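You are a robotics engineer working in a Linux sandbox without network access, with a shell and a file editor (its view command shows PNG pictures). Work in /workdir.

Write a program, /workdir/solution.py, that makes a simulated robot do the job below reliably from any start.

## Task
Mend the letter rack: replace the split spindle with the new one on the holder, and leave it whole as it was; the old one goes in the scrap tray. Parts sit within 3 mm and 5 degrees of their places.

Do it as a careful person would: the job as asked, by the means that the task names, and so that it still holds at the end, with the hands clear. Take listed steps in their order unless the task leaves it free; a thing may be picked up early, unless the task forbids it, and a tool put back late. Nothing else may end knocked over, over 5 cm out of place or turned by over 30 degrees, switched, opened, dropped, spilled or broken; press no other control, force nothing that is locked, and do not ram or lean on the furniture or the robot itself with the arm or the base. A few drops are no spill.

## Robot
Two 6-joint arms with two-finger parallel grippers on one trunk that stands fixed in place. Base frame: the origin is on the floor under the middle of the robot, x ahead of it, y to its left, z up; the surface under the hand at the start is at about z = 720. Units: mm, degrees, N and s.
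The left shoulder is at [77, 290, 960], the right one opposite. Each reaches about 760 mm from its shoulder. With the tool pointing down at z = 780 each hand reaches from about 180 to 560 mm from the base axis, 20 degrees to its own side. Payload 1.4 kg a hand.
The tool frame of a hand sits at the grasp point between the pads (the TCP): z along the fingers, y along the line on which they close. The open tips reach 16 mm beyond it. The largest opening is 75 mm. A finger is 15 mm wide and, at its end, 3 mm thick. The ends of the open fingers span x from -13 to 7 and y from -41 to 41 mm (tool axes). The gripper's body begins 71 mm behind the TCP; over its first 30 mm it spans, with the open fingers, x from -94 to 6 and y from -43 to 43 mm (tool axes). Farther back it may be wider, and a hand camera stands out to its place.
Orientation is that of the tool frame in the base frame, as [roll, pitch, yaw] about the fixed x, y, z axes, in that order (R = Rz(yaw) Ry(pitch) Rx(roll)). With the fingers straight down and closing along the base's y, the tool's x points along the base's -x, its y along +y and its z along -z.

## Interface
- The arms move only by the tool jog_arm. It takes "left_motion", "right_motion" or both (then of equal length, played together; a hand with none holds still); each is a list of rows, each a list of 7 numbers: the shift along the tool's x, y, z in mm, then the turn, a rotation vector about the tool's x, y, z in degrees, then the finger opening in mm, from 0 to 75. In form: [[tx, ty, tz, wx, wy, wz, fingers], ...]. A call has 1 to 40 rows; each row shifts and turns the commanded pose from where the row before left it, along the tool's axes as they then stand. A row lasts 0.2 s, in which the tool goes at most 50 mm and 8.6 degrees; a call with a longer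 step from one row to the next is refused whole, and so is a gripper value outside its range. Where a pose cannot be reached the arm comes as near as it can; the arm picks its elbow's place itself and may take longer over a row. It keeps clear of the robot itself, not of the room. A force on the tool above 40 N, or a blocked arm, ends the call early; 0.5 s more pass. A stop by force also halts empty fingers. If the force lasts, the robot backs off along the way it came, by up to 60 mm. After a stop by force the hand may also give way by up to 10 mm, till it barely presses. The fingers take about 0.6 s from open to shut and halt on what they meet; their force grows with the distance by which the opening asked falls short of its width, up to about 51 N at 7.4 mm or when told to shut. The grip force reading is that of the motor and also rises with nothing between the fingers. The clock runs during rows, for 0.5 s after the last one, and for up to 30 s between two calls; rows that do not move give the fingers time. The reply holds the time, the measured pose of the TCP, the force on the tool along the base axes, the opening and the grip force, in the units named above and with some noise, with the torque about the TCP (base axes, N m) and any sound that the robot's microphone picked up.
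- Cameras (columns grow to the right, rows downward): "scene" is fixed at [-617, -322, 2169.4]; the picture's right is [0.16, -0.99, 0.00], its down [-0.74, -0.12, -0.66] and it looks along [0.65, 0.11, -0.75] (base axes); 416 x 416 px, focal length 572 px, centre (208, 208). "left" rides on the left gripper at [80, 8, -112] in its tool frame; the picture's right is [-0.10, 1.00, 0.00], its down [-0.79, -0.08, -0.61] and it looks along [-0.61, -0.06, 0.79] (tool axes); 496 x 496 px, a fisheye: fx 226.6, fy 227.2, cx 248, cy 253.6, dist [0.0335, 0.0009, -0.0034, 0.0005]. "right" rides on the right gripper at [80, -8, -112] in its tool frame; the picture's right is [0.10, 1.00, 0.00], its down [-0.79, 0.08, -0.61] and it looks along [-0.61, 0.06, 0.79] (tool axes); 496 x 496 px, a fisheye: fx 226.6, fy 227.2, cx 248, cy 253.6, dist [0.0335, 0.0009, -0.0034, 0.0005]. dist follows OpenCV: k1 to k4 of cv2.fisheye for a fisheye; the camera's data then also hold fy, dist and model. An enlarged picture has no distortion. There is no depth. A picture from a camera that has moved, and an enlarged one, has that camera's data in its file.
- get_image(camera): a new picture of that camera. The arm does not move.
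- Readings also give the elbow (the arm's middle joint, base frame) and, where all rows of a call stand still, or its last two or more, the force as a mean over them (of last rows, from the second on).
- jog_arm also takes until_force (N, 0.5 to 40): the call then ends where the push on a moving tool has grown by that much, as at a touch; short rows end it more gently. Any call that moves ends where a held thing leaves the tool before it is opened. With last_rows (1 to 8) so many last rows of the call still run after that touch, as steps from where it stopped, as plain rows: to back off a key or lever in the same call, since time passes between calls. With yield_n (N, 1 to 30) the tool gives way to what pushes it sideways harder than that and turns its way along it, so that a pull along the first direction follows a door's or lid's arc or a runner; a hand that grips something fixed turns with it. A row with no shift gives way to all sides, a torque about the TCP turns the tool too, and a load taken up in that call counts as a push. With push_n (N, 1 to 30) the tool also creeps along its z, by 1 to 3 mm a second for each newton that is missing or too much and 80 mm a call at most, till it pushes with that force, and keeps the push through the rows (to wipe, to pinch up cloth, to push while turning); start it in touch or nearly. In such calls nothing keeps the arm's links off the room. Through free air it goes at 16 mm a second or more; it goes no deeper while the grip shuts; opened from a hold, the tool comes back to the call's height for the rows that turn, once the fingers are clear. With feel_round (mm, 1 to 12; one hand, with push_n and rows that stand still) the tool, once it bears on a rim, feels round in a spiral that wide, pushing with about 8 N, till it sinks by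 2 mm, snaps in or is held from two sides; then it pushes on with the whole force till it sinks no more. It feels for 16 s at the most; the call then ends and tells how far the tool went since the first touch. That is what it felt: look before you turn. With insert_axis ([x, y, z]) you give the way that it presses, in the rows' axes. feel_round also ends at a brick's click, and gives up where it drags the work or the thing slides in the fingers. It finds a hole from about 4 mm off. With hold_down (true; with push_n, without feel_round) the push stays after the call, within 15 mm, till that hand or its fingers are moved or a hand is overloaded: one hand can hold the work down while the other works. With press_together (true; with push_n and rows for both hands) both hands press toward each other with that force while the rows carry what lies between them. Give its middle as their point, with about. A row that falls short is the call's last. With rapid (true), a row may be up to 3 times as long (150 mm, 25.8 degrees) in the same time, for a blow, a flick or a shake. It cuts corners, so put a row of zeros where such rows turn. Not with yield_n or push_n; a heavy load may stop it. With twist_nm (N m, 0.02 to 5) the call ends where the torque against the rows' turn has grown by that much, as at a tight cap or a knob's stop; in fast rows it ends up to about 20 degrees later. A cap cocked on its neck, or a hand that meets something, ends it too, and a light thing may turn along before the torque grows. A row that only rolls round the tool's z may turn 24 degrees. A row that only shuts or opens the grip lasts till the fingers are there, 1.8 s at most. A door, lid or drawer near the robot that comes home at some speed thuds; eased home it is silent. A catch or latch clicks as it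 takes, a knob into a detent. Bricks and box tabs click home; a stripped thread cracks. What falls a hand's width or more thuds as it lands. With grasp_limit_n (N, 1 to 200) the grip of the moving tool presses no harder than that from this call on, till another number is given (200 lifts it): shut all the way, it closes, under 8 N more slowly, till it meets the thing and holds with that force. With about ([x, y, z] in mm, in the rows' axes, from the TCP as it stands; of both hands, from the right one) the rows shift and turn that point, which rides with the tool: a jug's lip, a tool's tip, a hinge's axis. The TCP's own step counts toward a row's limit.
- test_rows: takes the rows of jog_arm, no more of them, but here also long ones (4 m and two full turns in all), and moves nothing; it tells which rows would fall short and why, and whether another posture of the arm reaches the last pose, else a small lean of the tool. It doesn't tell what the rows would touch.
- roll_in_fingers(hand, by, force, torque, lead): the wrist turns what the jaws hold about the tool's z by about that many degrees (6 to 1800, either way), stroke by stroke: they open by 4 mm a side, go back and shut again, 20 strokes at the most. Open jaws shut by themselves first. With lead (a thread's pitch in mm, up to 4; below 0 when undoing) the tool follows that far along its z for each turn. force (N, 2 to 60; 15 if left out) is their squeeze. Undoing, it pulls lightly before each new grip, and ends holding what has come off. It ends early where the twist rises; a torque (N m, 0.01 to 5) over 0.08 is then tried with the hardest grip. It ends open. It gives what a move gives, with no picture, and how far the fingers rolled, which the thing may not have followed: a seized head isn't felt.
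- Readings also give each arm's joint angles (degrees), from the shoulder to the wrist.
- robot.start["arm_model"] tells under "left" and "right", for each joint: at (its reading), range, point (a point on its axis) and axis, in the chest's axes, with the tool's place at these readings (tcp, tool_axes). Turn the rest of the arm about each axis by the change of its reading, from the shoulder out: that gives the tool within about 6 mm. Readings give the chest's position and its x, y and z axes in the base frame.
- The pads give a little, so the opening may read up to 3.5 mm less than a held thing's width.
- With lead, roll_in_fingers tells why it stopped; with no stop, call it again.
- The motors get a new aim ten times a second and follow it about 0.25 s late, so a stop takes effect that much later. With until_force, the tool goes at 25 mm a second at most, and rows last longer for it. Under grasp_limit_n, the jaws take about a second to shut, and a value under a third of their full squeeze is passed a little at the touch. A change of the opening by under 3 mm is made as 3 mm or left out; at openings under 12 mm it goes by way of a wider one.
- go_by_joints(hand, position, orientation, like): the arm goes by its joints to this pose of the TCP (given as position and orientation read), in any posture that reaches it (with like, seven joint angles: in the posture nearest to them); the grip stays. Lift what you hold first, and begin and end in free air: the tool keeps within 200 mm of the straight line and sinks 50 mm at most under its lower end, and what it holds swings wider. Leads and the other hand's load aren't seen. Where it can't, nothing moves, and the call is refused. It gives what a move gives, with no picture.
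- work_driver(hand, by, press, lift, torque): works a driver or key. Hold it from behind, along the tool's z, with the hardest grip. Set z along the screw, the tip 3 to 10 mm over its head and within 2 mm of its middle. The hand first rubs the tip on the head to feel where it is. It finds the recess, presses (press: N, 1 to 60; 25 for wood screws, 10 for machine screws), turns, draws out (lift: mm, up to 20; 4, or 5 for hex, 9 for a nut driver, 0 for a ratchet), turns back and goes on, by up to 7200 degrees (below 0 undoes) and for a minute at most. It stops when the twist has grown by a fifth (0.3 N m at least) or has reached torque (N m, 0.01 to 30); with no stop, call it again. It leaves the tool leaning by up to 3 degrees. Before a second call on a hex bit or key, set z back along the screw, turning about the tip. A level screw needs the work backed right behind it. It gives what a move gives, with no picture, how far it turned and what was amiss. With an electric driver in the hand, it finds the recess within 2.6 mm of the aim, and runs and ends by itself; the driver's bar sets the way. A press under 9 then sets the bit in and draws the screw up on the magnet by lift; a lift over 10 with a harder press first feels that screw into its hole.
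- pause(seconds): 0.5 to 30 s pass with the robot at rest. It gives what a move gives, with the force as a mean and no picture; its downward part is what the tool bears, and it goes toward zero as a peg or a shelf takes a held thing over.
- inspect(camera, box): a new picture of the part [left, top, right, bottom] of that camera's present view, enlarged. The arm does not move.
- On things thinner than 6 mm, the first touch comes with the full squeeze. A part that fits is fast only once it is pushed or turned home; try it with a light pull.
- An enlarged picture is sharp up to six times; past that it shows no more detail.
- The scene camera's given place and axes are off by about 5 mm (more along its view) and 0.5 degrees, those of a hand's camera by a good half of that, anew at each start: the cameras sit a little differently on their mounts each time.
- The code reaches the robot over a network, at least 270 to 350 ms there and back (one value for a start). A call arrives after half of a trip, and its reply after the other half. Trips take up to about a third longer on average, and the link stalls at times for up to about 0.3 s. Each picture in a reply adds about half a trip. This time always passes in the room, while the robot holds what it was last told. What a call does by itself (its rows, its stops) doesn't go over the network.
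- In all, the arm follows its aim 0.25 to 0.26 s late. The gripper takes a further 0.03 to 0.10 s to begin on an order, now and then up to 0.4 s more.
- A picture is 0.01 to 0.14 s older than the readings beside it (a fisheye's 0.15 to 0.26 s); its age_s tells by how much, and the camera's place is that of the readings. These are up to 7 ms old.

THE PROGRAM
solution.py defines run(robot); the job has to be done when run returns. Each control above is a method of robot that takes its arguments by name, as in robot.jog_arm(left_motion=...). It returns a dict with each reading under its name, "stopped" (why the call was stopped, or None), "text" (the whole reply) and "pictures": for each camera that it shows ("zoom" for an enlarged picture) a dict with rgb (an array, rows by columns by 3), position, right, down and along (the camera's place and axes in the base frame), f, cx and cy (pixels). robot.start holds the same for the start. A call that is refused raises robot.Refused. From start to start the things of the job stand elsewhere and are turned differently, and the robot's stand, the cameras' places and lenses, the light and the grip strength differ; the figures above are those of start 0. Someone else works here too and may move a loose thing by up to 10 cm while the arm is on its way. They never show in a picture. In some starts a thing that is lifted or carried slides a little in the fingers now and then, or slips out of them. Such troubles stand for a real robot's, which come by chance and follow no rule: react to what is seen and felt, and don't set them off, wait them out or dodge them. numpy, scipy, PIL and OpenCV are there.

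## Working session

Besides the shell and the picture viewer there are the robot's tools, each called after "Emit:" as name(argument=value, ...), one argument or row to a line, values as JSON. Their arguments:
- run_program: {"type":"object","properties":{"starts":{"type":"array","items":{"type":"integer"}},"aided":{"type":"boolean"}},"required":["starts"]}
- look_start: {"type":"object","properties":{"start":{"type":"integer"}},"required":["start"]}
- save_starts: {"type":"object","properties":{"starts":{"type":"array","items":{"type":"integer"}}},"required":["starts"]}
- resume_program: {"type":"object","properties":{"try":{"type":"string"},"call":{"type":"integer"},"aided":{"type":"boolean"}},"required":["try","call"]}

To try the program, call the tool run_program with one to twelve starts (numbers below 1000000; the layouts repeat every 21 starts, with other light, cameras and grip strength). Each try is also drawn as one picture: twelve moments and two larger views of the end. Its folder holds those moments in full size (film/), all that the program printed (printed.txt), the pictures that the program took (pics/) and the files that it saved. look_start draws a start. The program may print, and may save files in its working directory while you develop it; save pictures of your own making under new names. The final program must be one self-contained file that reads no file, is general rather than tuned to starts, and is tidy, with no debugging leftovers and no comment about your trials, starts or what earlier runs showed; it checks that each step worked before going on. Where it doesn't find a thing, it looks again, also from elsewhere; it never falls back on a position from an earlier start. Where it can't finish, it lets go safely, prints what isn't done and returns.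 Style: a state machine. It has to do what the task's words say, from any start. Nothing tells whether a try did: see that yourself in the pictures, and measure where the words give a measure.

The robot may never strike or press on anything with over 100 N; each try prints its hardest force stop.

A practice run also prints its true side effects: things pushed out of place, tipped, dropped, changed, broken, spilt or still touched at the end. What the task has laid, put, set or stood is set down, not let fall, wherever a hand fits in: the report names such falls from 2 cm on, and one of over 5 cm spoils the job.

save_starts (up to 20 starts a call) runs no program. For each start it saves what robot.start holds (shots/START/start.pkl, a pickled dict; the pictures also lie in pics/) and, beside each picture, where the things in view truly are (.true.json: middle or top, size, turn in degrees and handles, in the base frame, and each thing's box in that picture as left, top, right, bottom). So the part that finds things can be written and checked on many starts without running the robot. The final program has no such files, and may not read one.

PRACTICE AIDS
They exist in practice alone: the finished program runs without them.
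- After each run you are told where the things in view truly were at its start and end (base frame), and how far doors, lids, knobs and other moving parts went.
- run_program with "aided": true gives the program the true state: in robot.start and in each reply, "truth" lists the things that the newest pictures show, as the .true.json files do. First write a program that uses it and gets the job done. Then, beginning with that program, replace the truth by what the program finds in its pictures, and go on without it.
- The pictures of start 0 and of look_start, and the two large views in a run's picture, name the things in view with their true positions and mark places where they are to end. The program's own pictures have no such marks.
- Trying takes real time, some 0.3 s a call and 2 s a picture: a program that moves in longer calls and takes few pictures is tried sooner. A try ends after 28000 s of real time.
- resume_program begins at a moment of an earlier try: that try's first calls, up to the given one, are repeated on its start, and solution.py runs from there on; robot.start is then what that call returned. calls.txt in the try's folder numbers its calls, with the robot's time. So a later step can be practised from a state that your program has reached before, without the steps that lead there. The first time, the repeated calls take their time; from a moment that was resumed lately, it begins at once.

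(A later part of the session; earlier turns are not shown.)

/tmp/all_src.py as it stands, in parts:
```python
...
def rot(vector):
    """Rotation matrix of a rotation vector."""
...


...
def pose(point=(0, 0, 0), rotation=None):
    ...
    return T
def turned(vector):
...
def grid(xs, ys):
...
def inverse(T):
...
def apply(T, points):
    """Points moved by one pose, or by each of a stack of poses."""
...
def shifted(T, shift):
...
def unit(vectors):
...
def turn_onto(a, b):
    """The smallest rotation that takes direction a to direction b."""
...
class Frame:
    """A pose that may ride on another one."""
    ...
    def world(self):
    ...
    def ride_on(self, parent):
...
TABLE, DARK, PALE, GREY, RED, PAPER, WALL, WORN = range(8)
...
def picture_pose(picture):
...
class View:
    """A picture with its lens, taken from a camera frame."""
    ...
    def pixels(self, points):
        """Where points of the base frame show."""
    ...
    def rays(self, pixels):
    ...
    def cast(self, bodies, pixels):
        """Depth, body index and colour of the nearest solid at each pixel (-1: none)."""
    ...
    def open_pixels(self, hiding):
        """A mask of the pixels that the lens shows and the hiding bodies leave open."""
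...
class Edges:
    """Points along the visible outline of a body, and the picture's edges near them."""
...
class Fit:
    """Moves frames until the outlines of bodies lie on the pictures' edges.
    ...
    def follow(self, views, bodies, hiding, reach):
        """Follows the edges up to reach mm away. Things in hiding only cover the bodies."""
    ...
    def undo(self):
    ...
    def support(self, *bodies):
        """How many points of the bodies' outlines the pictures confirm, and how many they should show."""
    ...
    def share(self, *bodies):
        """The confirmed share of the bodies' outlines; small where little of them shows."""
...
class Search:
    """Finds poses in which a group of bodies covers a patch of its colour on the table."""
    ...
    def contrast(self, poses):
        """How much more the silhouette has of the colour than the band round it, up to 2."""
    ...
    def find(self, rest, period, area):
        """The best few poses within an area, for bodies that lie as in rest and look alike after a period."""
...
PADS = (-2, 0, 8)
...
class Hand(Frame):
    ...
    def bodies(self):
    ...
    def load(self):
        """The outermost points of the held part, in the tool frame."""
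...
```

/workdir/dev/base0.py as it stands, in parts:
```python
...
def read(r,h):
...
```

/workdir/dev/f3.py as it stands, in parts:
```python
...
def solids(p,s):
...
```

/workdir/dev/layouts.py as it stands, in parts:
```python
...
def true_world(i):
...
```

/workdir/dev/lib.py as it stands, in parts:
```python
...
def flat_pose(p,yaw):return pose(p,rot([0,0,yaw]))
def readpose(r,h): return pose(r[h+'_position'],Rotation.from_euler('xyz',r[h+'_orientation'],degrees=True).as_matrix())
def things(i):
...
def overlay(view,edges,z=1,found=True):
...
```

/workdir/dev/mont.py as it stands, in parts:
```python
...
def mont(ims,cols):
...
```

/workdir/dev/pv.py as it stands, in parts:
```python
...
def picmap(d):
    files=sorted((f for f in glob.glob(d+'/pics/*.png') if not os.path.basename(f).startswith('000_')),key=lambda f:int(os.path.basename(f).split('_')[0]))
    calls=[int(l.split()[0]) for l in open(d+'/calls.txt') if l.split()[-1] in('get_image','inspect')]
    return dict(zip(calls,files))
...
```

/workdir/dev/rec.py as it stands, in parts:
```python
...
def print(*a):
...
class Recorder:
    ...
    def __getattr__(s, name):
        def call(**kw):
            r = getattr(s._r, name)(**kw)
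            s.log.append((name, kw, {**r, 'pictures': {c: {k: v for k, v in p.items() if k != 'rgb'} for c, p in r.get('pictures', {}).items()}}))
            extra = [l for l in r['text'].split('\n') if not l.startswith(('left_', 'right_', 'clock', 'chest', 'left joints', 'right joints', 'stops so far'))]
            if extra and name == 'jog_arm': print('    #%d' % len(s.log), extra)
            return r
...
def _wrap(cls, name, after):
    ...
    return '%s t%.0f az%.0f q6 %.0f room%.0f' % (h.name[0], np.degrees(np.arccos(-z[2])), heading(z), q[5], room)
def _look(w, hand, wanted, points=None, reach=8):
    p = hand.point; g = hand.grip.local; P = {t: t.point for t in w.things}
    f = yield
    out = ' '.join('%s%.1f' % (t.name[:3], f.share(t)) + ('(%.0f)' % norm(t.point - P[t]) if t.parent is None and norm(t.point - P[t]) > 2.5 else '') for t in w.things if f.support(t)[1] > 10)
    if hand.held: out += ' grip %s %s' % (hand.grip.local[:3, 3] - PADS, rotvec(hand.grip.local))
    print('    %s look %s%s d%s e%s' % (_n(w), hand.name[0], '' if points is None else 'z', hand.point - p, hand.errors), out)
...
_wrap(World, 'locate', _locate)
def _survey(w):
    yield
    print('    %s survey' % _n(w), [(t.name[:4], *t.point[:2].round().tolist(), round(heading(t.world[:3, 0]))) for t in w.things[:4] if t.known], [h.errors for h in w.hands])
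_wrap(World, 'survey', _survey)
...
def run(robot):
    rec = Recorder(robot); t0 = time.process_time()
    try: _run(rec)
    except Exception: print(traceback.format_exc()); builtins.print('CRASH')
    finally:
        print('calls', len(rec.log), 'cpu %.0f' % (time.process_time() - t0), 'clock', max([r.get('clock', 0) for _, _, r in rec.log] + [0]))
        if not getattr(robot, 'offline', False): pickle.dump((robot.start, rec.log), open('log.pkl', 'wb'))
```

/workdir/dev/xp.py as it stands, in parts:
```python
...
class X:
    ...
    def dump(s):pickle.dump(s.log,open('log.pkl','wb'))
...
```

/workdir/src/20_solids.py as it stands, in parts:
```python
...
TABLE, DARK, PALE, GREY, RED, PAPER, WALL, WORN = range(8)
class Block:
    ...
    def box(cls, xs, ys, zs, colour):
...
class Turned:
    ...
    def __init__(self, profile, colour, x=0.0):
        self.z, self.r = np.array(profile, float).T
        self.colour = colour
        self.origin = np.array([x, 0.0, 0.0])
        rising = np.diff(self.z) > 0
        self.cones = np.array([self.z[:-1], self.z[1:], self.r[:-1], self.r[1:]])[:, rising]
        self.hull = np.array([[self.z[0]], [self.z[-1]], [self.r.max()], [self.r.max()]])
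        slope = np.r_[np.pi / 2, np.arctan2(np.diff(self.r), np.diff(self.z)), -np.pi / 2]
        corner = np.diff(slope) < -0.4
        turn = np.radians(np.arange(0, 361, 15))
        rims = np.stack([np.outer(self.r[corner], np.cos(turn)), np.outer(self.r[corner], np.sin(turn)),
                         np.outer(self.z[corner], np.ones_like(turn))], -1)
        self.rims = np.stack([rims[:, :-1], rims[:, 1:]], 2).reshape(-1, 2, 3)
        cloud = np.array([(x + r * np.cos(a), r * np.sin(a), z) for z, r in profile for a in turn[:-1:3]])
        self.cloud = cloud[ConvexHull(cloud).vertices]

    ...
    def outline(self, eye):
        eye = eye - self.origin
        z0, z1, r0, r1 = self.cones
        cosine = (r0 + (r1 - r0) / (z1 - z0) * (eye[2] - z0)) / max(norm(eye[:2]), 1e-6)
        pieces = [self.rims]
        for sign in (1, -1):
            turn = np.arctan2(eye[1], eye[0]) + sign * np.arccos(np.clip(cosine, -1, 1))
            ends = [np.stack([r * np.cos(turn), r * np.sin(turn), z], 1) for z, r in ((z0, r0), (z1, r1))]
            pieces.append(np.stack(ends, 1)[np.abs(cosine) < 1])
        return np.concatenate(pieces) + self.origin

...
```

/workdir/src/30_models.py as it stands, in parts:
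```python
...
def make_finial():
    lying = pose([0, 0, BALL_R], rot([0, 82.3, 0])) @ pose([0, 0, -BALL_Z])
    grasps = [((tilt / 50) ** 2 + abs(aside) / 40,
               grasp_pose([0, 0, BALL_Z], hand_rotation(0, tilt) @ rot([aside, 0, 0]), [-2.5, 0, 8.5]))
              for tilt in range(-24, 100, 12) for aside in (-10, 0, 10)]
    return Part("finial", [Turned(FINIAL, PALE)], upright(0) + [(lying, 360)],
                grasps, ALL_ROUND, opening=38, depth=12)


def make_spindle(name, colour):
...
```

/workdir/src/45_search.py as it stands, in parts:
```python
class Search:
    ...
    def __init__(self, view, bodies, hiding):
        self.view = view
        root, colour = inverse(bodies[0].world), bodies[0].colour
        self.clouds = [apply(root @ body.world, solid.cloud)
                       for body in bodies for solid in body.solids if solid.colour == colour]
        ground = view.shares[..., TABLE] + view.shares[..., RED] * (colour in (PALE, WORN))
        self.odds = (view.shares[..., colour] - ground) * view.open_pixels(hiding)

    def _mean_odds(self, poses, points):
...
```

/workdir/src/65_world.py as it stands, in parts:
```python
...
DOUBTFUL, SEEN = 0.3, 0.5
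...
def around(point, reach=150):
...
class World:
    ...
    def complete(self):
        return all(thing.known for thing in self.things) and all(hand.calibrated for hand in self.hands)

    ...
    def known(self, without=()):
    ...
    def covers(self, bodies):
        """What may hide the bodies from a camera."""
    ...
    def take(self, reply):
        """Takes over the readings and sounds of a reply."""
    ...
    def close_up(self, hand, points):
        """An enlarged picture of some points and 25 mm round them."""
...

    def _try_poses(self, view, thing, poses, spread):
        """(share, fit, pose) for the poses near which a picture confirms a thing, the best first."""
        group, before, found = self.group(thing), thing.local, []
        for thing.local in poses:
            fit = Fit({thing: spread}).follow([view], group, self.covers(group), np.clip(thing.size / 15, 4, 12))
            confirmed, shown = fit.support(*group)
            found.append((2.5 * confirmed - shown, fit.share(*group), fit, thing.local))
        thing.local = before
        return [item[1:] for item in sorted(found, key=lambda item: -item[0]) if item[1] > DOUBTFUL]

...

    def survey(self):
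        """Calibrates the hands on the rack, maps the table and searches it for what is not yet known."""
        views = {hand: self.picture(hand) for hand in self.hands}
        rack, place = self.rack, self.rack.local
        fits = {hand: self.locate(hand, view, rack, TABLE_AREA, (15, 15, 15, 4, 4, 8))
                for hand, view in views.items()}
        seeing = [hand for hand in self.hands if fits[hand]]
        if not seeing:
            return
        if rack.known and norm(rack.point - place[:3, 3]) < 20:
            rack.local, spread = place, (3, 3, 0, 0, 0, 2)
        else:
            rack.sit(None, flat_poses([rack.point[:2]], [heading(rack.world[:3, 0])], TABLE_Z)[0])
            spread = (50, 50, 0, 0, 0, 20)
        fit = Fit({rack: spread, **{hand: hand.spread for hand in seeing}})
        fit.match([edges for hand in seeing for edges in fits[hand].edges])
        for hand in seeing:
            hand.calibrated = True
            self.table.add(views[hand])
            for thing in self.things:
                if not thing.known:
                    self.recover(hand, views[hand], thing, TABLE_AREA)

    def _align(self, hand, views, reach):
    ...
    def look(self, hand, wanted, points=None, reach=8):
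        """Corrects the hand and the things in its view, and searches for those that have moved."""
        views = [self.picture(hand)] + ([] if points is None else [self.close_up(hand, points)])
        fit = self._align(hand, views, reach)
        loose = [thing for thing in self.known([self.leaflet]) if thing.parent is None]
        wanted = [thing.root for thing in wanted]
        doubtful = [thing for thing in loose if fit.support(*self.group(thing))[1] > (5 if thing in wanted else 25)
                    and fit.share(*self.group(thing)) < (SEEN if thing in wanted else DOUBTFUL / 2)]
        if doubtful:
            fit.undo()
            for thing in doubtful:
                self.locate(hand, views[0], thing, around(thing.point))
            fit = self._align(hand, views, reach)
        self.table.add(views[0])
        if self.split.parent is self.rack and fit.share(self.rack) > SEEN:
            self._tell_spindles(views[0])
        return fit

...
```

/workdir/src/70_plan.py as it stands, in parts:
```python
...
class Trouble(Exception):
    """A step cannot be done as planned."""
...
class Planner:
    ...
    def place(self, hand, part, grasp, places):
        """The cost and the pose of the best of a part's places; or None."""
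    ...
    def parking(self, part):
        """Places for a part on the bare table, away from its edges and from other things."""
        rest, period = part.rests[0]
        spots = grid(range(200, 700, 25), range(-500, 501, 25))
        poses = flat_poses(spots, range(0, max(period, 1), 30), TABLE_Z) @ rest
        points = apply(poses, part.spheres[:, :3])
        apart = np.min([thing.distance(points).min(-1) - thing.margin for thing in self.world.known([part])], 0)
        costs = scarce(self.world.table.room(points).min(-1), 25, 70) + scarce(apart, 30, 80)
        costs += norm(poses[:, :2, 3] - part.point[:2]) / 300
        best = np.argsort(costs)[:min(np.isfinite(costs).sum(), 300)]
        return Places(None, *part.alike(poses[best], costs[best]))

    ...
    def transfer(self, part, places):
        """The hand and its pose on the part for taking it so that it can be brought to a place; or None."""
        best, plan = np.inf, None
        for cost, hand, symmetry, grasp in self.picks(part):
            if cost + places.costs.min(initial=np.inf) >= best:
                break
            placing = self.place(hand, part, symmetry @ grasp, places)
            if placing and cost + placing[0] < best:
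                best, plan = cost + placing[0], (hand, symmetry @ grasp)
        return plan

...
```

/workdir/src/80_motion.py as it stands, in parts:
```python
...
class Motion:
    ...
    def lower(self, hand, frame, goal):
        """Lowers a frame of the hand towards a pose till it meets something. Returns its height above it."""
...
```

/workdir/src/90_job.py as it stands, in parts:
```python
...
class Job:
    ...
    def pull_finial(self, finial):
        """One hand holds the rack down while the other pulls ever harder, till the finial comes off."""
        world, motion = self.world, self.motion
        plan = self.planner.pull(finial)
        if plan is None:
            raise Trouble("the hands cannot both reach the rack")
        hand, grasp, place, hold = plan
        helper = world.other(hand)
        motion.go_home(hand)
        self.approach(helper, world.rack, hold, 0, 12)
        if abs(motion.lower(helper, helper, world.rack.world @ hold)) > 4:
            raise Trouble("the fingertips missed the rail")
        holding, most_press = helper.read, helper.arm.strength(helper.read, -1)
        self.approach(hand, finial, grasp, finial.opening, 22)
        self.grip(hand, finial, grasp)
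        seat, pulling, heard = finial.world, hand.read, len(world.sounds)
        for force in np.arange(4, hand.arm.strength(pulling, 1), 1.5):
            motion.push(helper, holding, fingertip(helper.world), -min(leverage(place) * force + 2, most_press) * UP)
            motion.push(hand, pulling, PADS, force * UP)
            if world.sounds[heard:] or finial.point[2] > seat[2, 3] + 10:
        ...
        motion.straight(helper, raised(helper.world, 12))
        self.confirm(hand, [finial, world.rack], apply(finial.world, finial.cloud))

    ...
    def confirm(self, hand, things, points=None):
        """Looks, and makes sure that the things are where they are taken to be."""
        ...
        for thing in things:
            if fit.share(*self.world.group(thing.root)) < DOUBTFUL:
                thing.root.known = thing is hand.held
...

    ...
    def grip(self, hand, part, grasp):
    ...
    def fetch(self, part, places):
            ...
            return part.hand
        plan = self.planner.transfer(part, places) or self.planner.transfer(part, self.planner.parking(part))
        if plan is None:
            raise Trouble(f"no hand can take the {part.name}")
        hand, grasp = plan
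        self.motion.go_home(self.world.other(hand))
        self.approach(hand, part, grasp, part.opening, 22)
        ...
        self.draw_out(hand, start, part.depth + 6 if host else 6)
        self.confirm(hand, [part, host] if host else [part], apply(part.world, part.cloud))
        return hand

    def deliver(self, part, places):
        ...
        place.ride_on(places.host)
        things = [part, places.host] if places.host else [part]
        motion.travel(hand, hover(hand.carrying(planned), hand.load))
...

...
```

View /workdir/view/a.png

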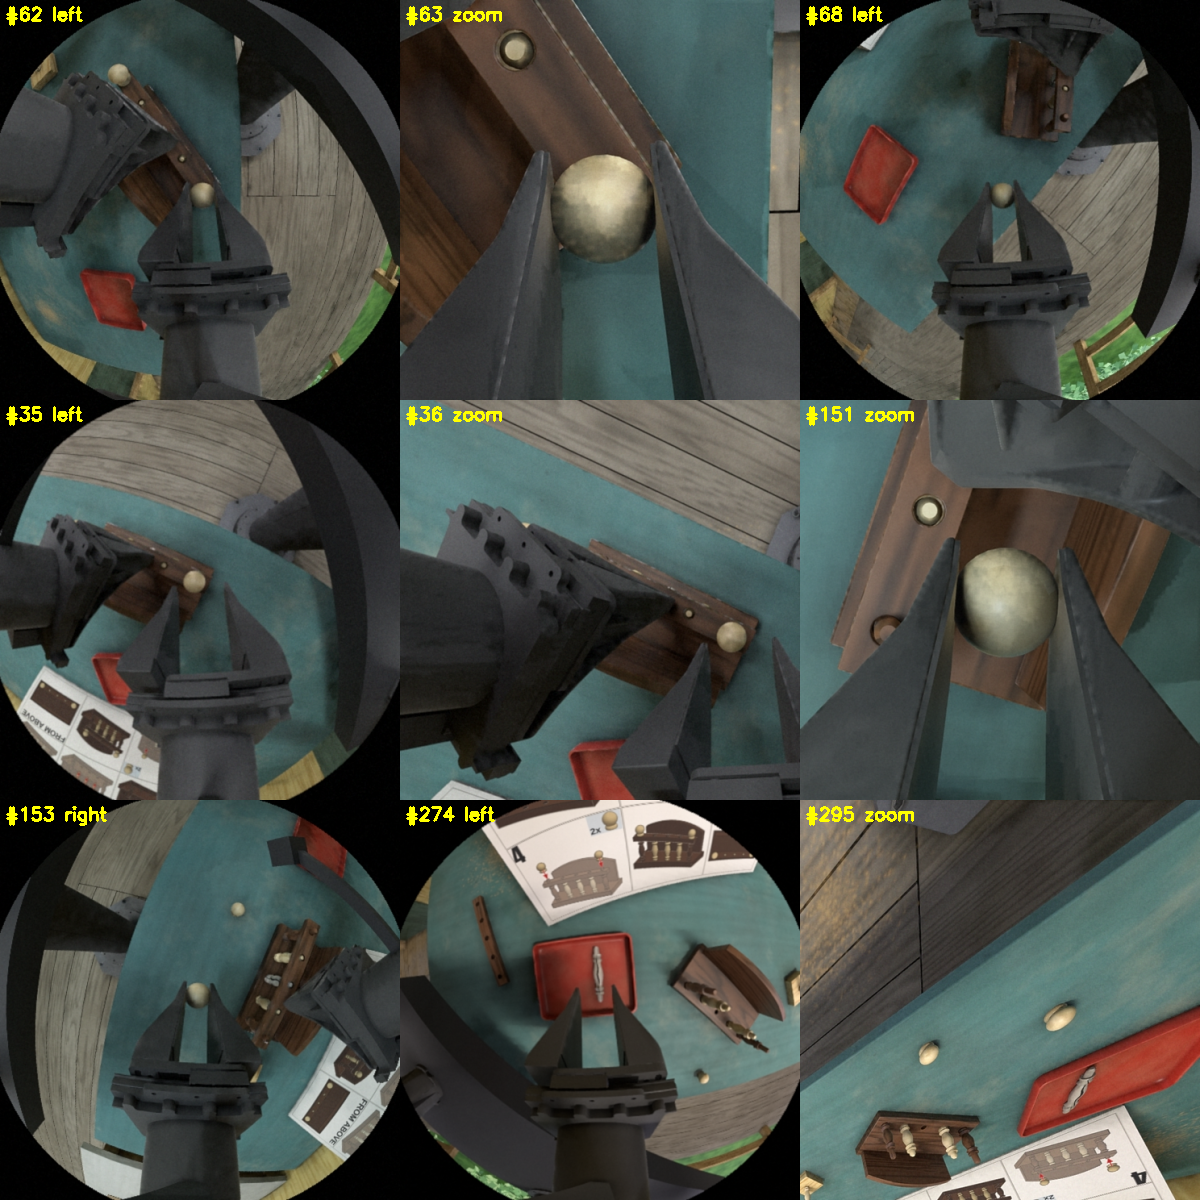

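```bash
cd /workdir; ls -la runs/*/log.pkl | awk '{print $5,$9}' | tail -8; cat runs/019_start0/printed.txt | tail -5; ls runs/018_start7 runs/014_start0; cat runs/019_start0/pics/$(ls runs/019_start0/pics | grep zoom.json | head -1); echo; cat runs/019_start0/pics/$(ls runs/019_start0/pics | grep left.json | tail -1)
```

```text
6453657 runs/005_start13/log.pkl
3580743 runs/006_start12/log.pkl
15575170 runs/007_start13/log.pkl
7206168 runs/008_start13/log.pkl
9952366 runs/009_start13/log.pkl
26713648 runs/012_start13/log.pkl
57120366 runs/013_start13/log.pkl
runs/014_start0:
calls.txt
film
film.png
pics
printed.txt
solution.py

runs/018_start7:
calls.txt
diag.txt
film
film.png
pics
printed.txt
solution.py
{"position": [195.8, 149.1, 1116.0], "right": [0.0865, 0.9952, 0.0466], "down": [0.3814, -0.0763, 0.9212], "along": [0.9203, -0.0619, -0.3862], "f": 247.7, "cx": 531.2, "cy": 531.2, "age_s": 0.163}
{"position": [408.8, 128.9, 1014.8], "right": [-0.8374, 0.5439, -0.0532], "down": [0.5189, 0.8219, 0.2348], "along": [0.1714, 0.169, -0.9706], "f": 226.6, "cx": 248.0, "cy": 253.6, "fy": 227.2, "dist": [0.0335, 0.0009, -0.0034, 0.0005], "model": "fisheye", "age_s": 0.191}
```

```bash
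cd /workdir; python3 - <<'E'
def sub(f,a,b,n=1):
    s=open(f).read();assert s.count(a)>=1,(f,a);open(f,'w').write(s.replace(a,b) if n==0 else s.replace(a,b,n))
f='dev/rec.py'
sub(f,"if not getattr(robot, 'offline', False): pickle.dump((robot.start, rec.log), open('log.pkl', 'wb'))","if 'OFFLINE' not in globals(): pickle.dump((robot.start, rec.log, _snaps), open('log.pkl', 'wb'))")
sub(f,"def _look(w, hand, wanted, points=None, reach=8):\n","""_snaps = []
def _snap(w, kind, *args):
    frames = w.things + [h.grip for h in w.hands]
    ref = lambda x: ('thing', w.things.index(x)) if isinstance(x, Thing) else ('hand', w.hands.index(x)) if isinstance(x, Hand) else [ref(y) for y in x] if isinstance(x, list) else x
    _snaps.append(dict(n=len(w.robot.log), kind=kind, args=[ref(a) for a in args], bare=np.packbits(w.table.bare),
        things=[(frames.index(t.parent) if t.parent else None, t.local, t.known) for t in w.things],
        hands=[dict(errors=h.errors, mount=h.mount.local, grip=h.grip.local, calibrated=h.calibrated, command=h.command, opening=h.opening) for h in w.hands]))
def _state(name):
    def f(j, part):
        _snap(j.world, name, part); yield
    return f
for _s in State:
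    if _s.name != 'CLEAR': _wrap(Job, _s.name.lower(), _state(_s.name))
def _recover(w, hand, view, thing, area):
    _snap(w, 'recover', hand, thing, area); yield
_wrap(World, 'recover', _recover)
def _look(w, hand, wanted, points=None, reach=8):
    _snap(w, 'look', hand, wanted, points)
""")
sub(f,"def _survey(w):\n","def _survey(w):\n    _snap(w, 'survey')\n")
# silhouettes of turned solids from any side
f='src/20_solids.py'
sub(f,'''        slope = np.r_[np.pi / 2, np.arctan2(np.diff(self.r), np.diff(self.z)), -np.pi / 2]
        corner = np.diff(slope) < -0.4
        turn = np.radians(np.arange(0, 361, 15))
        rims = np.stack([np.outer(self.r[corner], np.cos(turn)), np.outer(self.r[corner], np.sin(turn)),
                         np.outer(self.z[corner], np.ones_like(turn))], -1)
        self.rims = np.stack([rims[:, :-1], rims[:, 1:]], 2).reshape(-1, 2, 3)
''','''        self.slopes = np.r_[np.pi / 2, np.arctan2(np.diff(self.r), np.diff(self.z)), -np.pi / 2]
        turn = np.radians(np.arange(0, 361, 15))
        rims = np.stack([np.outer(self.r, np.cos(turn)), np.outer(self.r, np.sin(turn)),
                         np.outer(self.z, np.ones_like(turn))], -1)
        self.rims = np.stack([rims[:, :-1], rims[:, 1:]], 2)
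''')
sub(f,'''        pieces = [self.rims]
''','''        middles = self.rims.mean(2)
        sight = eye - middles
        outward = (sight * unit(middles * [1, 1, 0])).sum(-1)
        below, above = (outward * np.cos(slope[:, None]) > sight[..., 2] * np.sin(slope[:, None])
                        for slope in (self.slopes[:-1], self.slopes[1:]))
        bend = -np.diff(self.slopes)[:, None]
        pieces = [self.rims[(bend > 0) & (below != above) | (bend > 0.4) & below]]
''')
E
cat > dev/rl.py <<'E'
from lib import *
from pv import picmap
import types
def rundir(start,run='*'): return sorted(glob.glob(f'/workdir/runs/{run}_start{start}'))[-1]
class Replay:
    "serves logged pictures; a close-up that was not taken is cut from the last wide picture"
    def __init__(s,start,run='*'):
        d=rundir(start,run);s.start,s.L,s.snaps=pickle.load(open(d+'/log.pkl','rb'));s.M=picmap(d);s.n=0;s.Refused=KeyError;s.wide={};s.fake=0;s.views=[]
        s.W=World(s)
    def reply(s,n):
        r=dict(s.L[n-1][2]);r['pictures']={c:{**p,'rgb':cv2.imread(s.M[n])[:,:,::-1].copy()} for c,p in r['pictures'].items()};return r
    def get_image(s,camera):
        n=next(k for k in range(s.n+1,len(s.L)+1) if s.L[k-1][0]=='get_image' and s.L[k-1][1]['camera']==camera)
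        s.wide[camera]=n;return s.reply(n)
    def inspect(s,camera,box):
        n=s.wide[camera];best=None
        for k in range(n+1,len(s.L)+1):
            if s.L[k-1][0] not in('get_image','inspect'):break
            if s.L[k-1][0]=='inspect' and s.L[k-1][1]['camera']==camera:
                e=np.abs(np.array(s.L[k-1][1]['box'])-box).max()
                if e<0.2*(box[2]-box[0]) and (not best or e<best[0]):best=(e,k)
        if best:return s.reply(best[1])
        s.fake+=1;r=s.reply(n);p=r['pictures'][camera];v=View(p,Frame(picture_pose(p)));N=496
        c=v.rays(np.array([[(box[0]+box[2])/2,(box[1]+box[3])/2]],float))[0];R=turn_onto(v.camera.world[:3,2],c)@v.camera.world[:3,:3]
        f=N/2/np.tan((box[2]-box[0])/2/p['f']);g=grid(range(N),range(N))[:,::-1]
        px=v.pixels(v.camera.point+np.c_[(g-N/2+.5)/f,np.ones(len(g))]@R.T*100).reshape(N,N,2).astype(np.float32)
        z=dict(position=p['position'],right=p['right'],down=p['down'],along=p['along'],f=f,cx=N/2,cy=N/2)
        # same axes as the wide picture, shifted centre
        A=v.camera.world[:3,:3];cc=A.T@c;cc=cc[:2]/cc[2];f2=f*(A.T@c)[2]**1.5;z.update(f=f2,cx=N/2-cc[0]*f2,cy=N/2-cc[1]*f2)
        px=v.pixels(v.camera.point+np.c_[(g+.5-[z['cx'],z['cy']])/f2,np.ones(len(g))]@A.T*100).reshape(N,N,2).astype(np.float32)
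        z['rgb']=cv2.remap(p['rgb'],px[...,0],px[...,1],cv2.INTER_CUBIC);r['pictures']={'zoom':z};return r
    def restore(s,sn):
        W=s.W;s.n=sn['n'];frames=W.things+[h.grip for h in W.hands]
        for h,d in zip(W.hands,sn['hands']):
            h.errors,h.mount.local,h.grip.local,h.calibrated,h.command,h.opening=[d[k] for k in('errors','mount','grip','calibrated','command','opening')];h.held=None
            k=next((k for k in range(s.n,0,-1) if h.name+'_position' in s.L[k-1][2]),0);h.take(s.L[k-1][2] if k else s.start)
        for k in range(1,s.n+1):
            if s.L[k-1][0]=='get_image':s.wide[s.L[k-1][1]['camera']]=k
        for t,(p,l,k) in zip(W.things,sn['things']):
            t.parent=None if p is None else frames[p];t.local=l;t.known=k;t.hand=None
            if p is not None and p>=len(W.things):t.hand=W.hands[p-len(W.things)];t.hand.held=t
        W.table.bare=np.unpackbits(sn['bare'])[:W.table.bare.size].reshape(W.table.bare.shape)
        de=lambda a:(W.things if a[0]=='thing' else W.hands)[a[1]] if isinstance(a,tuple) and isinstance(a[0],str) else [de(b) for b in a] if isinstance(a,list) else a
        return [de(a) for a in sn['args']]
    def at(s,n,kind=None):
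        "restores the last snapshot taken before call n"
        return s.restore([x for x in s.snaps if x['n']<n and (not kind or x['kind']==kind)][-1])
    def last_view(s,hand):
        return View(s.reply(s.wide[hand.name])['pictures'][hand.name],hand.camera)
def shares(W,f): return ' '.join('%s %d/%d'%(t.name[:3],*f.support(t)) for t in W.things if f.support(t)[1]>3)
E
cd dev; python3 - <<'E'
from lib import *
f=make_finial();s=make_spindle('s',PALE);ims=[]
for b in (f,s):
  for ang in (0,8,20,50,90,160):
    d=130 if b is f else 220
    cam=Frame(pose(b.centre)@turned([ang,0,0])@pose([0,0,d],rot([180,0,0])))
    v=View(dict(rgb=np.zeros((200,200,3)),f=800 if b is f else 480,cx=100,cy=100),cam)
    dep,own,col=v.cast([b],grid(range(200),range(200))[:,::-1]);v.rgb[own.reshape(200,200)==0]=90
    e=Edges(v,b,[b]);ims.append(overlay(v,[e]))
cv2.imwrite('../view/a.png',mont(ims,6));print('ok')
E
```

```text
ok
```

View /workdir/view/a.png

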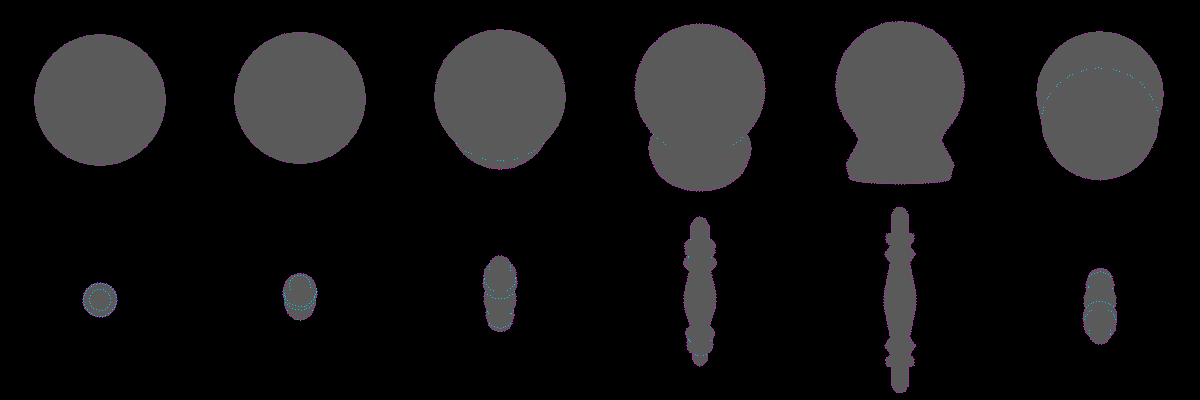

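```bash
cd /workdir/dev; cat > t_split.py <<'E'
from layouts import *
from pv import picmap
M=picmap('/workdir/runs/019_start13');W=true_world(13)
def pic(n):
    p=json.load(open(M[n][:-3]+'json'));p['rgb']=cv2.imread(M[n])[:,:,::-1].copy();return p
p=pic(274);cam=Frame(picture_pose(p));v=View(p,cam)
F=Fit({cam:(15,15,15,4,4,4)}).follow([v],[W.rack,W.tray],[],25);print(F.share(W.rack),F.share(W.tray))
W.split.ride_on(None);S=Search(v,[W.split],[]);P=S.find(*W.split.rests[0],around(W.tray.point))
ims=[]
for T in P:
    W.split.local=T;c=S.contrast(T[None]);f=Fit({W.split:(10,10,3,0,0,8)}).follow([v],[W.split],[W.tray,W.leaflet],6);print(T[:3,3],c,f.support(W.split),W.split.point)
    if not ims:
        q=v.pixels(W.split.middle).astype(int)*5;ims.append(overlay(v,f.edges,5)[q[1]-250:q[1]+250,q[0]-250:q[0]+250]);best=W.split.local
ims.append(cv2.resize(np.uint8(127+127*S.odds)[...,None].repeat(3,2),(500,500)))
z=pic(275);vz=View(z,cam);W.split.local=best;f=Fit({W.split:(10,10,3,0,0,8)}).follow([vz],[W.split],[W.tray],6);print(f.support(W.split))
ims.append(cv2.resize(overlay(vz,f.edges,1),(500,500)))
cv2.imwrite('../view/a.png',mont(ims,3))
E
python3 t_split.py
```

```text
0.5526315789473685 0.5443037974683544
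[306.58 162.3  727.5 ] [1.26] (np.int64(44), np.int64(56)) [305.56 162.25 727.24]
[417.82 268.05 727.5 ] [0.93] (np.int64(24), np.int64(56)) [417.64 266.03 727.47]
[479.14 234.89 727.5 ] [0.82] (np.int64(19), np.int64(54)) [478.22 233.77 727.41]
(0, 0)
```

View /workdir/view/a.png

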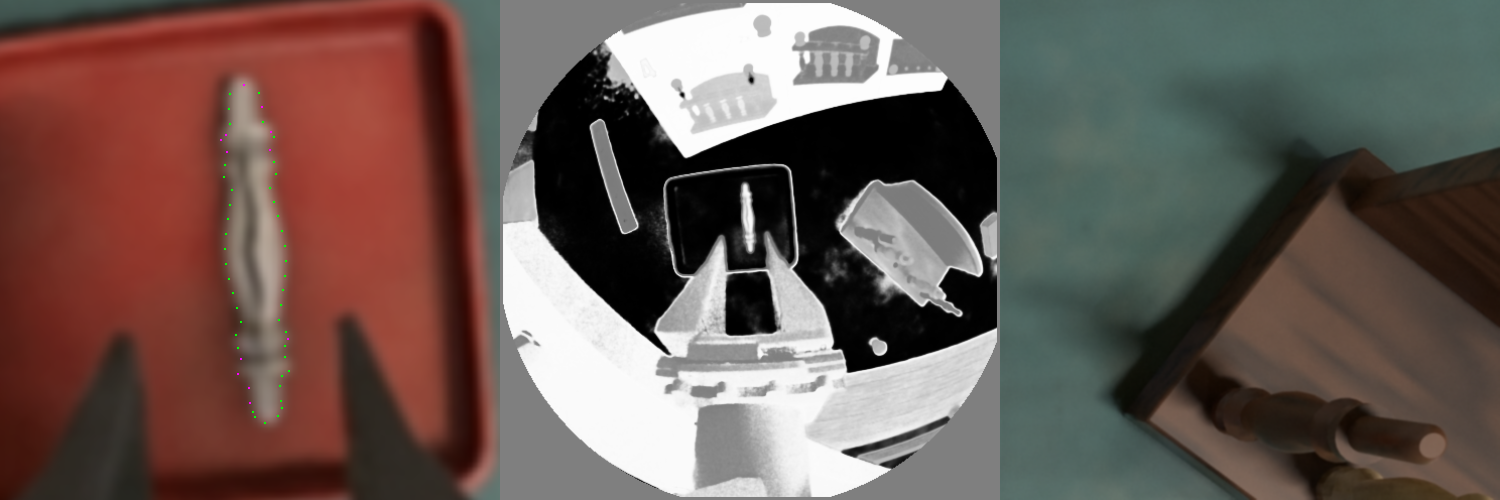

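```bash
cd /workdir; python3 - <<'E'
def sub(f,a,b,n=1):
    s=open(f).read();assert s.count(a)>=1,(f,a);open(f,'w').write(s.replace(a,b) if n==0 else s.replace(a,b,n))
f='src/45_search.py'
sub(f,'''        ground = view.shares[..., TABLE] + view.shares[..., RED] * (colour in (PALE, WORN))
        self.odds = (view.shares[..., colour] - ground) * view.open_pixels(hiding)
''','''        grounds = [TABLE, RED, DARK] if colour in (PALE, WORN) else [TABLE]
        hiding = [body for body in hiding if body.colour not in grounds]
        self.odds = (view.shares[..., colour] - view.shares[..., grounds].sum(-1)) * view.open_pixels(hiding)
''')
f='src/65_world.py'
s=open(f).read()
a=s.index('    def _try_poses');b=s.index('    def survey(')
s=s[:a]+'''    def _try_poses(self, view, frame, bodies, poses, spread):
        """(share, fit, pose) for those poses of a frame near which a picture confirms bodies, the best first."""
        before, found = frame.local, []
        for frame.local in poses:
            fit = Fit({frame: spread}).follow([view], bodies, self.covers(bodies), np.clip(bodies[0].size / 15, 4, 12))
            confirmed, shown = fit.support(*bodies)
            found.append((2.5 * confirmed - shown, fit.share(*bodies), fit, frame.local))
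        frame.local = before
        return [item[1:] for item in sorted(found, key=lambda item: -item[0]) if item[1] > DOUBTFUL]

    def _floor(self, point):
        """The thing whose floor lies under a point, and that floor's height; or None and 0."""
        for host in (self.tray, self.rack, self.holder):
            low, high = host.solids[0].cloud.min(0), host.solids[0].cloud.max(0)
            if host.known and (np.abs(apply(inverse(host.world), point) - (low + high) / 2) < (high - low) / 2)[:2].all():
                return host, high[2]
        return None, 0.0

    def _on_floor(self, view, part, T):
        """A part's pose on the table, moved along the line of sight onto the floor that it shows against."""
        middle = apply(T, part.centre)
        sight = (view.camera.point - middle) / (view.camera.point - middle)[2]
        return shifted(T, sight * self._floor(middle + 10 * sight)[1])

    def locate(self, hand, view, thing, area, spread=(10, 10, 0, 0, 0, 8)):
        """Searches a picture for a thing on the table. If a close-up confirms it, moves it there."""
        group = self.group(thing)
        search = Search(view, group, self.covers(group))
        poses = [T for rest, period in thing.rests for T in search.find(rest, period, area)]
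        if isinstance(thing, Part):
            poses = [self._on_floor(view, thing, T) for T in poses]
        poses = [T for _, _, T in self._try_poses(view, thing, group, poses, spread)]
        if poses:
            close = self.close_up(hand, apply(poses[0], thing.cloud))
            for share, fit, T in self._try_poses(close, thing, group, poses, spread)[:1]:
                if share > SEEN:
                    thing.local = T
                    return fit
        return None

    def recover(self, hand, view, thing, area):
        """Searches a picture for a thing whose place is not known."""
        thing.ride_on(None)
        thing.known = bool(self.locate(hand, view, thing, area))
        if thing.known and thing is self.split and self._floor(thing.middle)[0] is self.tray:
            thing.ride_on(self.tray)

    def _find_in_fingers(self, hand, view):
        """Tries which way a held part has slid or swung between the pads."""
        slides = [pose([x, 0, z]) for x, z in grid((-6, 0, 6), (-6, 0, 6))]
        swings = [turned([0, angle, 0]) for angle in (-60, -45, -30, -20, -10, 10, 20, 30, 45, 60)]
        poses = [pose(PADS) @ change @ pose(-np.array(PADS)) @ hand.grip.local for change in slides + swings]
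        for _, _, hand.grip.local in self._try_poses(view, hand.grip, [hand.held], poses, (4, 1, 4, 2, 8, 2))[:1]:
            return

'''+s[b:]
s=s.replace('''        if doubtful:
            fit.undo()
            for thing in doubtful:
                self.locate(hand, views[0], thing, around(thing.point))
            fit = self._align(hand, views, reach)
''','''        slid = hand.held and fit.share(hand.held) < SEEN
        if doubtful or slid:
            fit.undo()
            for thing in doubtful:
                self.locate(hand, views[0], thing, around(thing.point))
            if slid:
                self._find_in_fingers(hand, views[-1])
            fit = self._align(hand, views, reach)
''')
open(f,'w').write(s)
f='src/70_plan.py'
sub(f,'min(np.isfinite(costs).sum(), 300)]\n        return Places','min(np.isfinite(costs).sum(), 1500)]\n        return Places')
sub(f,'''        """The hand and its pose on the part for taking it so that it can be brought to a place; or None."""
        best, plan = np.inf, None
        for cost, hand, symmetry, grasp in self.picks(part):
''','''        """The hand and its pose on the part for taking it, if possible so that it can be brought to a place."""
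        picks = self.picks(part)
        if not picks:
            raise Trouble(f"no hand can take the {part.name}")
        _, hand, symmetry, grasp = picks[0]
        best, plan = np.inf, (hand, symmetry @ grasp)
        for cost, hand, symmetry, grasp in picks:
''')
f='src/90_job.py'
sub(f,'''        plan = self.planner.transfer(part, places) or self.planner.transfer(part, self.planner.parking(part))
        if plan is None:
            raise Trouble(f"no hand can take the {part.name}")
        hand, grasp = plan
''','''        hand, grasp = self.planner.transfer(part, places)
''')
sub(f,'if fit.share(*self.world.group(thing.root)) < DOUBTFUL:','if max(fit.share(thing), fit.share(*self.world.group(thing.root))) < DOUBTFUL:')
sub(f,'things = [part, places.host] if places.host else [part]','things = [part, places.host] if places.host else []')
sub(f,'''        self.confirm(hand, [part, host] if host else [part], apply(part.world, part.cloud))
        return hand''','''        self.confirm(hand, [host] if host else [], apply(part.world, part.cloud))
        return hand''')
sub(f,'self.confirm(hand, [finial, world.rack], apply(finial.world, finial.cloud))','self.confirm(hand, [], apply(finial.world, finial.cloud))')
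sub('src/30_models.py','(tilt / 50) ** 2 + abs(aside) / 40,','(tilt / 50) ** 2 + abs(aside) / 40 + 0.4 * (20 < tilt < 50),')
sub('dev/rec.py',"if hand.held: out += ' grip","if hand.held: out += ' held %d/%d' % f.support(hand.held) + ' grip")
E
bash dev/mk.sh rec
```

```text
1912 solution.py
```

Emit:
run_program(
  starts=[13,7,0,2],
  aided=true,
)

```text
start 13: the program ran to its end; ended at 492 s after 329 calls; force stops 0; side effects: lr spindle2 is still touched; picture: runs/020_start13/film.png
truly, at the start (base frame, mm): letter rack middle [455.0, 9.0, 772.0], turned -85.0 degrees; spindle middle [424.0, 43.0, 768.0], turned -85.0 degrees; spindle middle [622.0, -148.0, 772.0], turned -22.0 degrees; spindle middle [430.0, -30.0, 768.0], turned -85.0 degrees; top rail middle [427.0, 6.0, 804.0], turned -85.0 degrees; ball finial middle [421.0, 80.0, 823.0], turned -85.0 degrees; ball finial middle [434.0, -67.0, 823.0], turned -85.0 degrees; split spindle middle [427.0, 6.0, 768.0], turned -85.0 degrees; tray top [318.0, 205.0, 724.0], turned -45.0 degrees; scrap tray middle [318.0, 205.0, 731.0], turned -45.0 degrees; letter rack leaflet middle [581.0, 289.0, 853.0], turned -29.0 degrees; holder middle [622.0, -148.0, 731.0], turned -22.0 degrees
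truly, at the end (base frame, mm): letter rack middle [455.0, 9.0, 772.0], turned -85.0 degrees; spindle middle [424.0, 43.0, 768.0], turned -85.0 degrees; spindle middle [618.0, -148.0, 788.0], turned -22.0 degrees; spindle middle [430.0, -30.0, 768.0], turned -85.0 degrees; top rail middle [272.0, 390.0, 726.0], turned 61.0 degrees; ball finial middle [274.0, 48.0, 733.0], turned -87.0 degrees; ball finial middle [326.0, -77.0, 733.0], turned -73.0 degrees; split spindle middle [338.0, 200.0, 731.0], turned -47.0 degrees; tray top [322.0, 207.0, 724.0], turned -45.0 degrees; holder middle [621.0, -148.0, 731.0], turned -22.0 degrees; scrap tray middle [322.0, 207.0, 731.0], turned -45.0 degrees; letter rack leaflet middle [581.0, 289.0, 853.0], turned -29.0 degrees
CRASH

start 7: the program ran to its end; ended at 762 s after 512 calls; force stops 0; side effects: none; picture: runs/020_start7/film.png
truly, at the start (base frame, mm): letter rack middle [526.0, 20.0, 772.0], turned -91.0 degrees; spindle middle [499.0, 57.0, 768.0], turned -91.0 degrees; spindle middle [534.0, -156.0, 772.0], turned -81.0 degrees; spindle middle [498.0, -17.0, 768.0], turned -91.0 degrees; top rail middle [498.0, 20.0, 804.0], turned -91.0 degrees; ball finial middle [499.0, 94.0, 823.0], turned -91.0 degrees; ball finial middle [497.0, -54.0, 823.0], turned -91.0 degrees; split spindle middle [498.0, 20.0, 768.0], turned -91.0 degrees; tray top [520.0, 320.0, 724.0], turned -90.0 degrees; holder middle [534.0, -156.0, 731.0], turned -81.0 degrees; scrap tray middle [520.0, 320.0, 731.0], turned -90.0 degrees
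truly, at the end (base frame, mm): letter rack middle [526.0, 21.0, 772.0], turned -91.0 degrees; spindle middle [499.0, 58.0, 768.0], turned -91.0 degrees; spindle middle [499.0, 22.0, 768.0], turned -76.0 degrees; spindle middle [498.0, -15.0, 768.0], turned -91.0 degrees; top rail middle [498.0, 21.0, 804.0], turned -91.0 degrees; ball finial middle [500.0, 96.0, 823.0], turned -121.0 degrees; ball finial middle [497.0, -52.0, 823.0], turned -146.0 degrees; split spindle middle [532.0, 302.0, 731.0], turned -160.0 degrees; tray top [520.0, 320.0, 724.0], turned -90.0 degrees; scrap tray middle [520.0, 320.0, 731.0], turned -90.0 degrees; holder middle [533.0, -156.0, 731.0], turned -81.0 degrees
solution.py:1846: RuntimeWarning: invalid value encountered in arccos
  return '%s t%.0f az%.0f q6 %.0f room%.0f' % (h.name[0], np.degrees(np.arccos(-z[2])), heading(z), q[5], room)

start 0: the program ran to its end; ended at 395 s after 273 calls; force stops 0; side effects: none; picture: runs/020_start0/film.png
truly, at the start (base frame, mm): letter rack middle [334.0, -5.0, 772.0], turned -102.0 degrees; spindle middle [314.0, 37.0, 768.0], turned -102.0 degrees; spindle middle [369.0, -326.0, 772.0], turned -113.0 degrees; spindle middle [299.0, -36.0, 768.0], turned -102.0 degrees; top rail middle [306.0, 1.0, 804.0], turned -102.0 degrees; ball finial middle [321.0, 73.0, 823.0], turned -102.0 degrees; ball finial middle [291.0, -72.0, 823.0], turned -102.0 degrees; split spindle middle [306.0, 1.0, 768.0], turned -102.0 degrees; tray top [629.0, 106.0, 724.0], turned -135.0 degrees; holder middle [369.0, -326.0, 731.0], turned -113.0 degrees; scrap tray middle [629.0, 106.0, 731.0], turned -135.0 degrees; letter rack leaflet middle [587.0, -391.0, 853.0], turned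 -127.0 degrees
truly, at the end (base frame, mm): letter rack middle [334.0, -5.0, 772.0], turned -102.0 degrees; spindle middle [314.0, 37.0, 768.0], turned -102.0 degrees; spindle middle [369.0, -326.0, 772.0], turned -113.0 degrees; spindle middle [298.0, -35.0, 768.0], turned -101.0 degrees; top rail middle [335.0, 40.0, 748.0], turned -107.0 degrees; ball finial middle [403.0, 147.0, 733.0], turned -106.0 degrees; ball finial middle [299.0, -176.0, 733.0], turned -121.0 degrees; split spindle middle [306.0, 1.0, 768.0], turned -102.0 degrees; tray top [629.0, 106.0, 724.0], turned -135.0 degrees; holder middle [369.0, -326.0, 731.0], turned -113.0 degrees; letter rack leaflet middle [587.0, -391.0, 853.0], turned -127.0 degrees

start 2: the program ran to its end; ended at 767 s after 524 calls; force stops 0; side effects: none; picture: runs/020_start2/film.png
truly, at the start (base frame, mm): letter rack middle [398.0, -11.0, 772.0], turned -47.0 degrees; spindle middle [353.0, -3.0, 768.0], turned -47.0 degrees; spindle middle [603.0, -70.0, 772.0], turned -6.0 degrees; spindle middle [403.0, -57.0, 768.0], turned -47.0 degrees; top rail middle [378.0, -30.0, 804.0], turned -47.0 degrees; ball finial middle [327.0, 24.0, 823.0], turned -47.0 degrees; ball finial middle [428.0, -84.0, 823.0], turned -47.0 degrees; split spindle middle [378.0, -30.0, 768.0], turned -47.0 degrees; tray top [520.0, 165.0, 724.0], turned -16.0 degrees; holder middle [603.0, -70.0, 731.0], turned -6.0 degrees; scrap tray middle [520.0, 165.0, 731.0], turned -16.0 degrees
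truly, at the end (base frame, mm): letter rack middle [398.0, -11.0, 772.0], turned -47.0 degrees; spindle middle [353.0, -3.0, 768.0], turned -47.0 degrees; spindle middle [378.0, -30.0, 768.0], turned -48.0 degrees; spindle middle [403.0, -57.0, 768.0], turned -47.0 degrees; top rail middle [378.0, -30.0, 804.0], turned -47.0 degrees; ball finial middle [327.0, 25.0, 823.0], turned -47.0 degrees; ball finial middle [428.0, -84.0, 823.0], turned -47.0 degrees; split spindle middle [499.0, 164.0, 731.0], turned 139.0 degrees; tray top [521.0, 163.0, 724.0], turned -16.0 degrees; scrap tray middle [521.0, 163.0, 731.0], turned -16.0 degrees
solution.py:1846: RuntimeWarning: invalid value encountered in arccos
  return '%s t%.0f az%.0f q6 %.0f room%.0f' % (h.name[0], np.degrees(np.arccos(-z[2])), heading(z), q[5], room)
```

```bash
cd /workdir; bash dev/s.sh 020
```

```text
020_start0 pullf [-0.1] <pop> 7N park [-0.0] pullf [0.2] <pop> 7N park [-1.1] liftr park <stopped in row 18 (left hand): the held thing left the tool;> 
   !!#190 the rail slipped out
   
   !!#230 not found: rail
   
   !!#269 not found: rail
   calls 273 cpu 61 clock 395.1
020_start2 pullf [1.1] <pop> 8N park [2.2] pullf [-0.0] <pop> 8N park [-1.1] liftr park [0.7] scrap 
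   !!#272 the split spindle or its place has moved
   scrap [-1.9] fits [-1.3] fitr [17.8] [-0.6] fitf [1.0] <snap> -14N fitf [1.5] <snap> -10N calls 524 cpu 75 clock 766.7
020_start7 pullf [0.3] <pop> 12N park [0.3] pullf [0.4] <pop> 13N park [-1.2] liftr park [-1.1] scrap [1.0] fits [0.0] fitr [20.1] [-1.2] fitf 
   !!#404 the finial has moved
   fitf [1.6] <snap> -18N fitf [1.2] <snap> -16N calls 512 cpu 72 clock 761.6
020_start13 pullf [-0.8] <pop> 8N park [0.3] pullf [1.7] <pop> 8N park [-1.2] liftr park [-0.2] scrap 
   !!#266 the split spindle or its place has moved
   scrap [-3.3] fits 
   !!#319 a pose is out of reach
   fits 
   !!#319 a pose is out of reach
   fits 
   !!#319 a pose is out of reach
   fits 
   !!#319 a pose is out of reach
   fits 
   !!#319 a pose is out of reach
   Traceback (most recent call last): <> <> calls 329 cpu 58 clock 491.5
```

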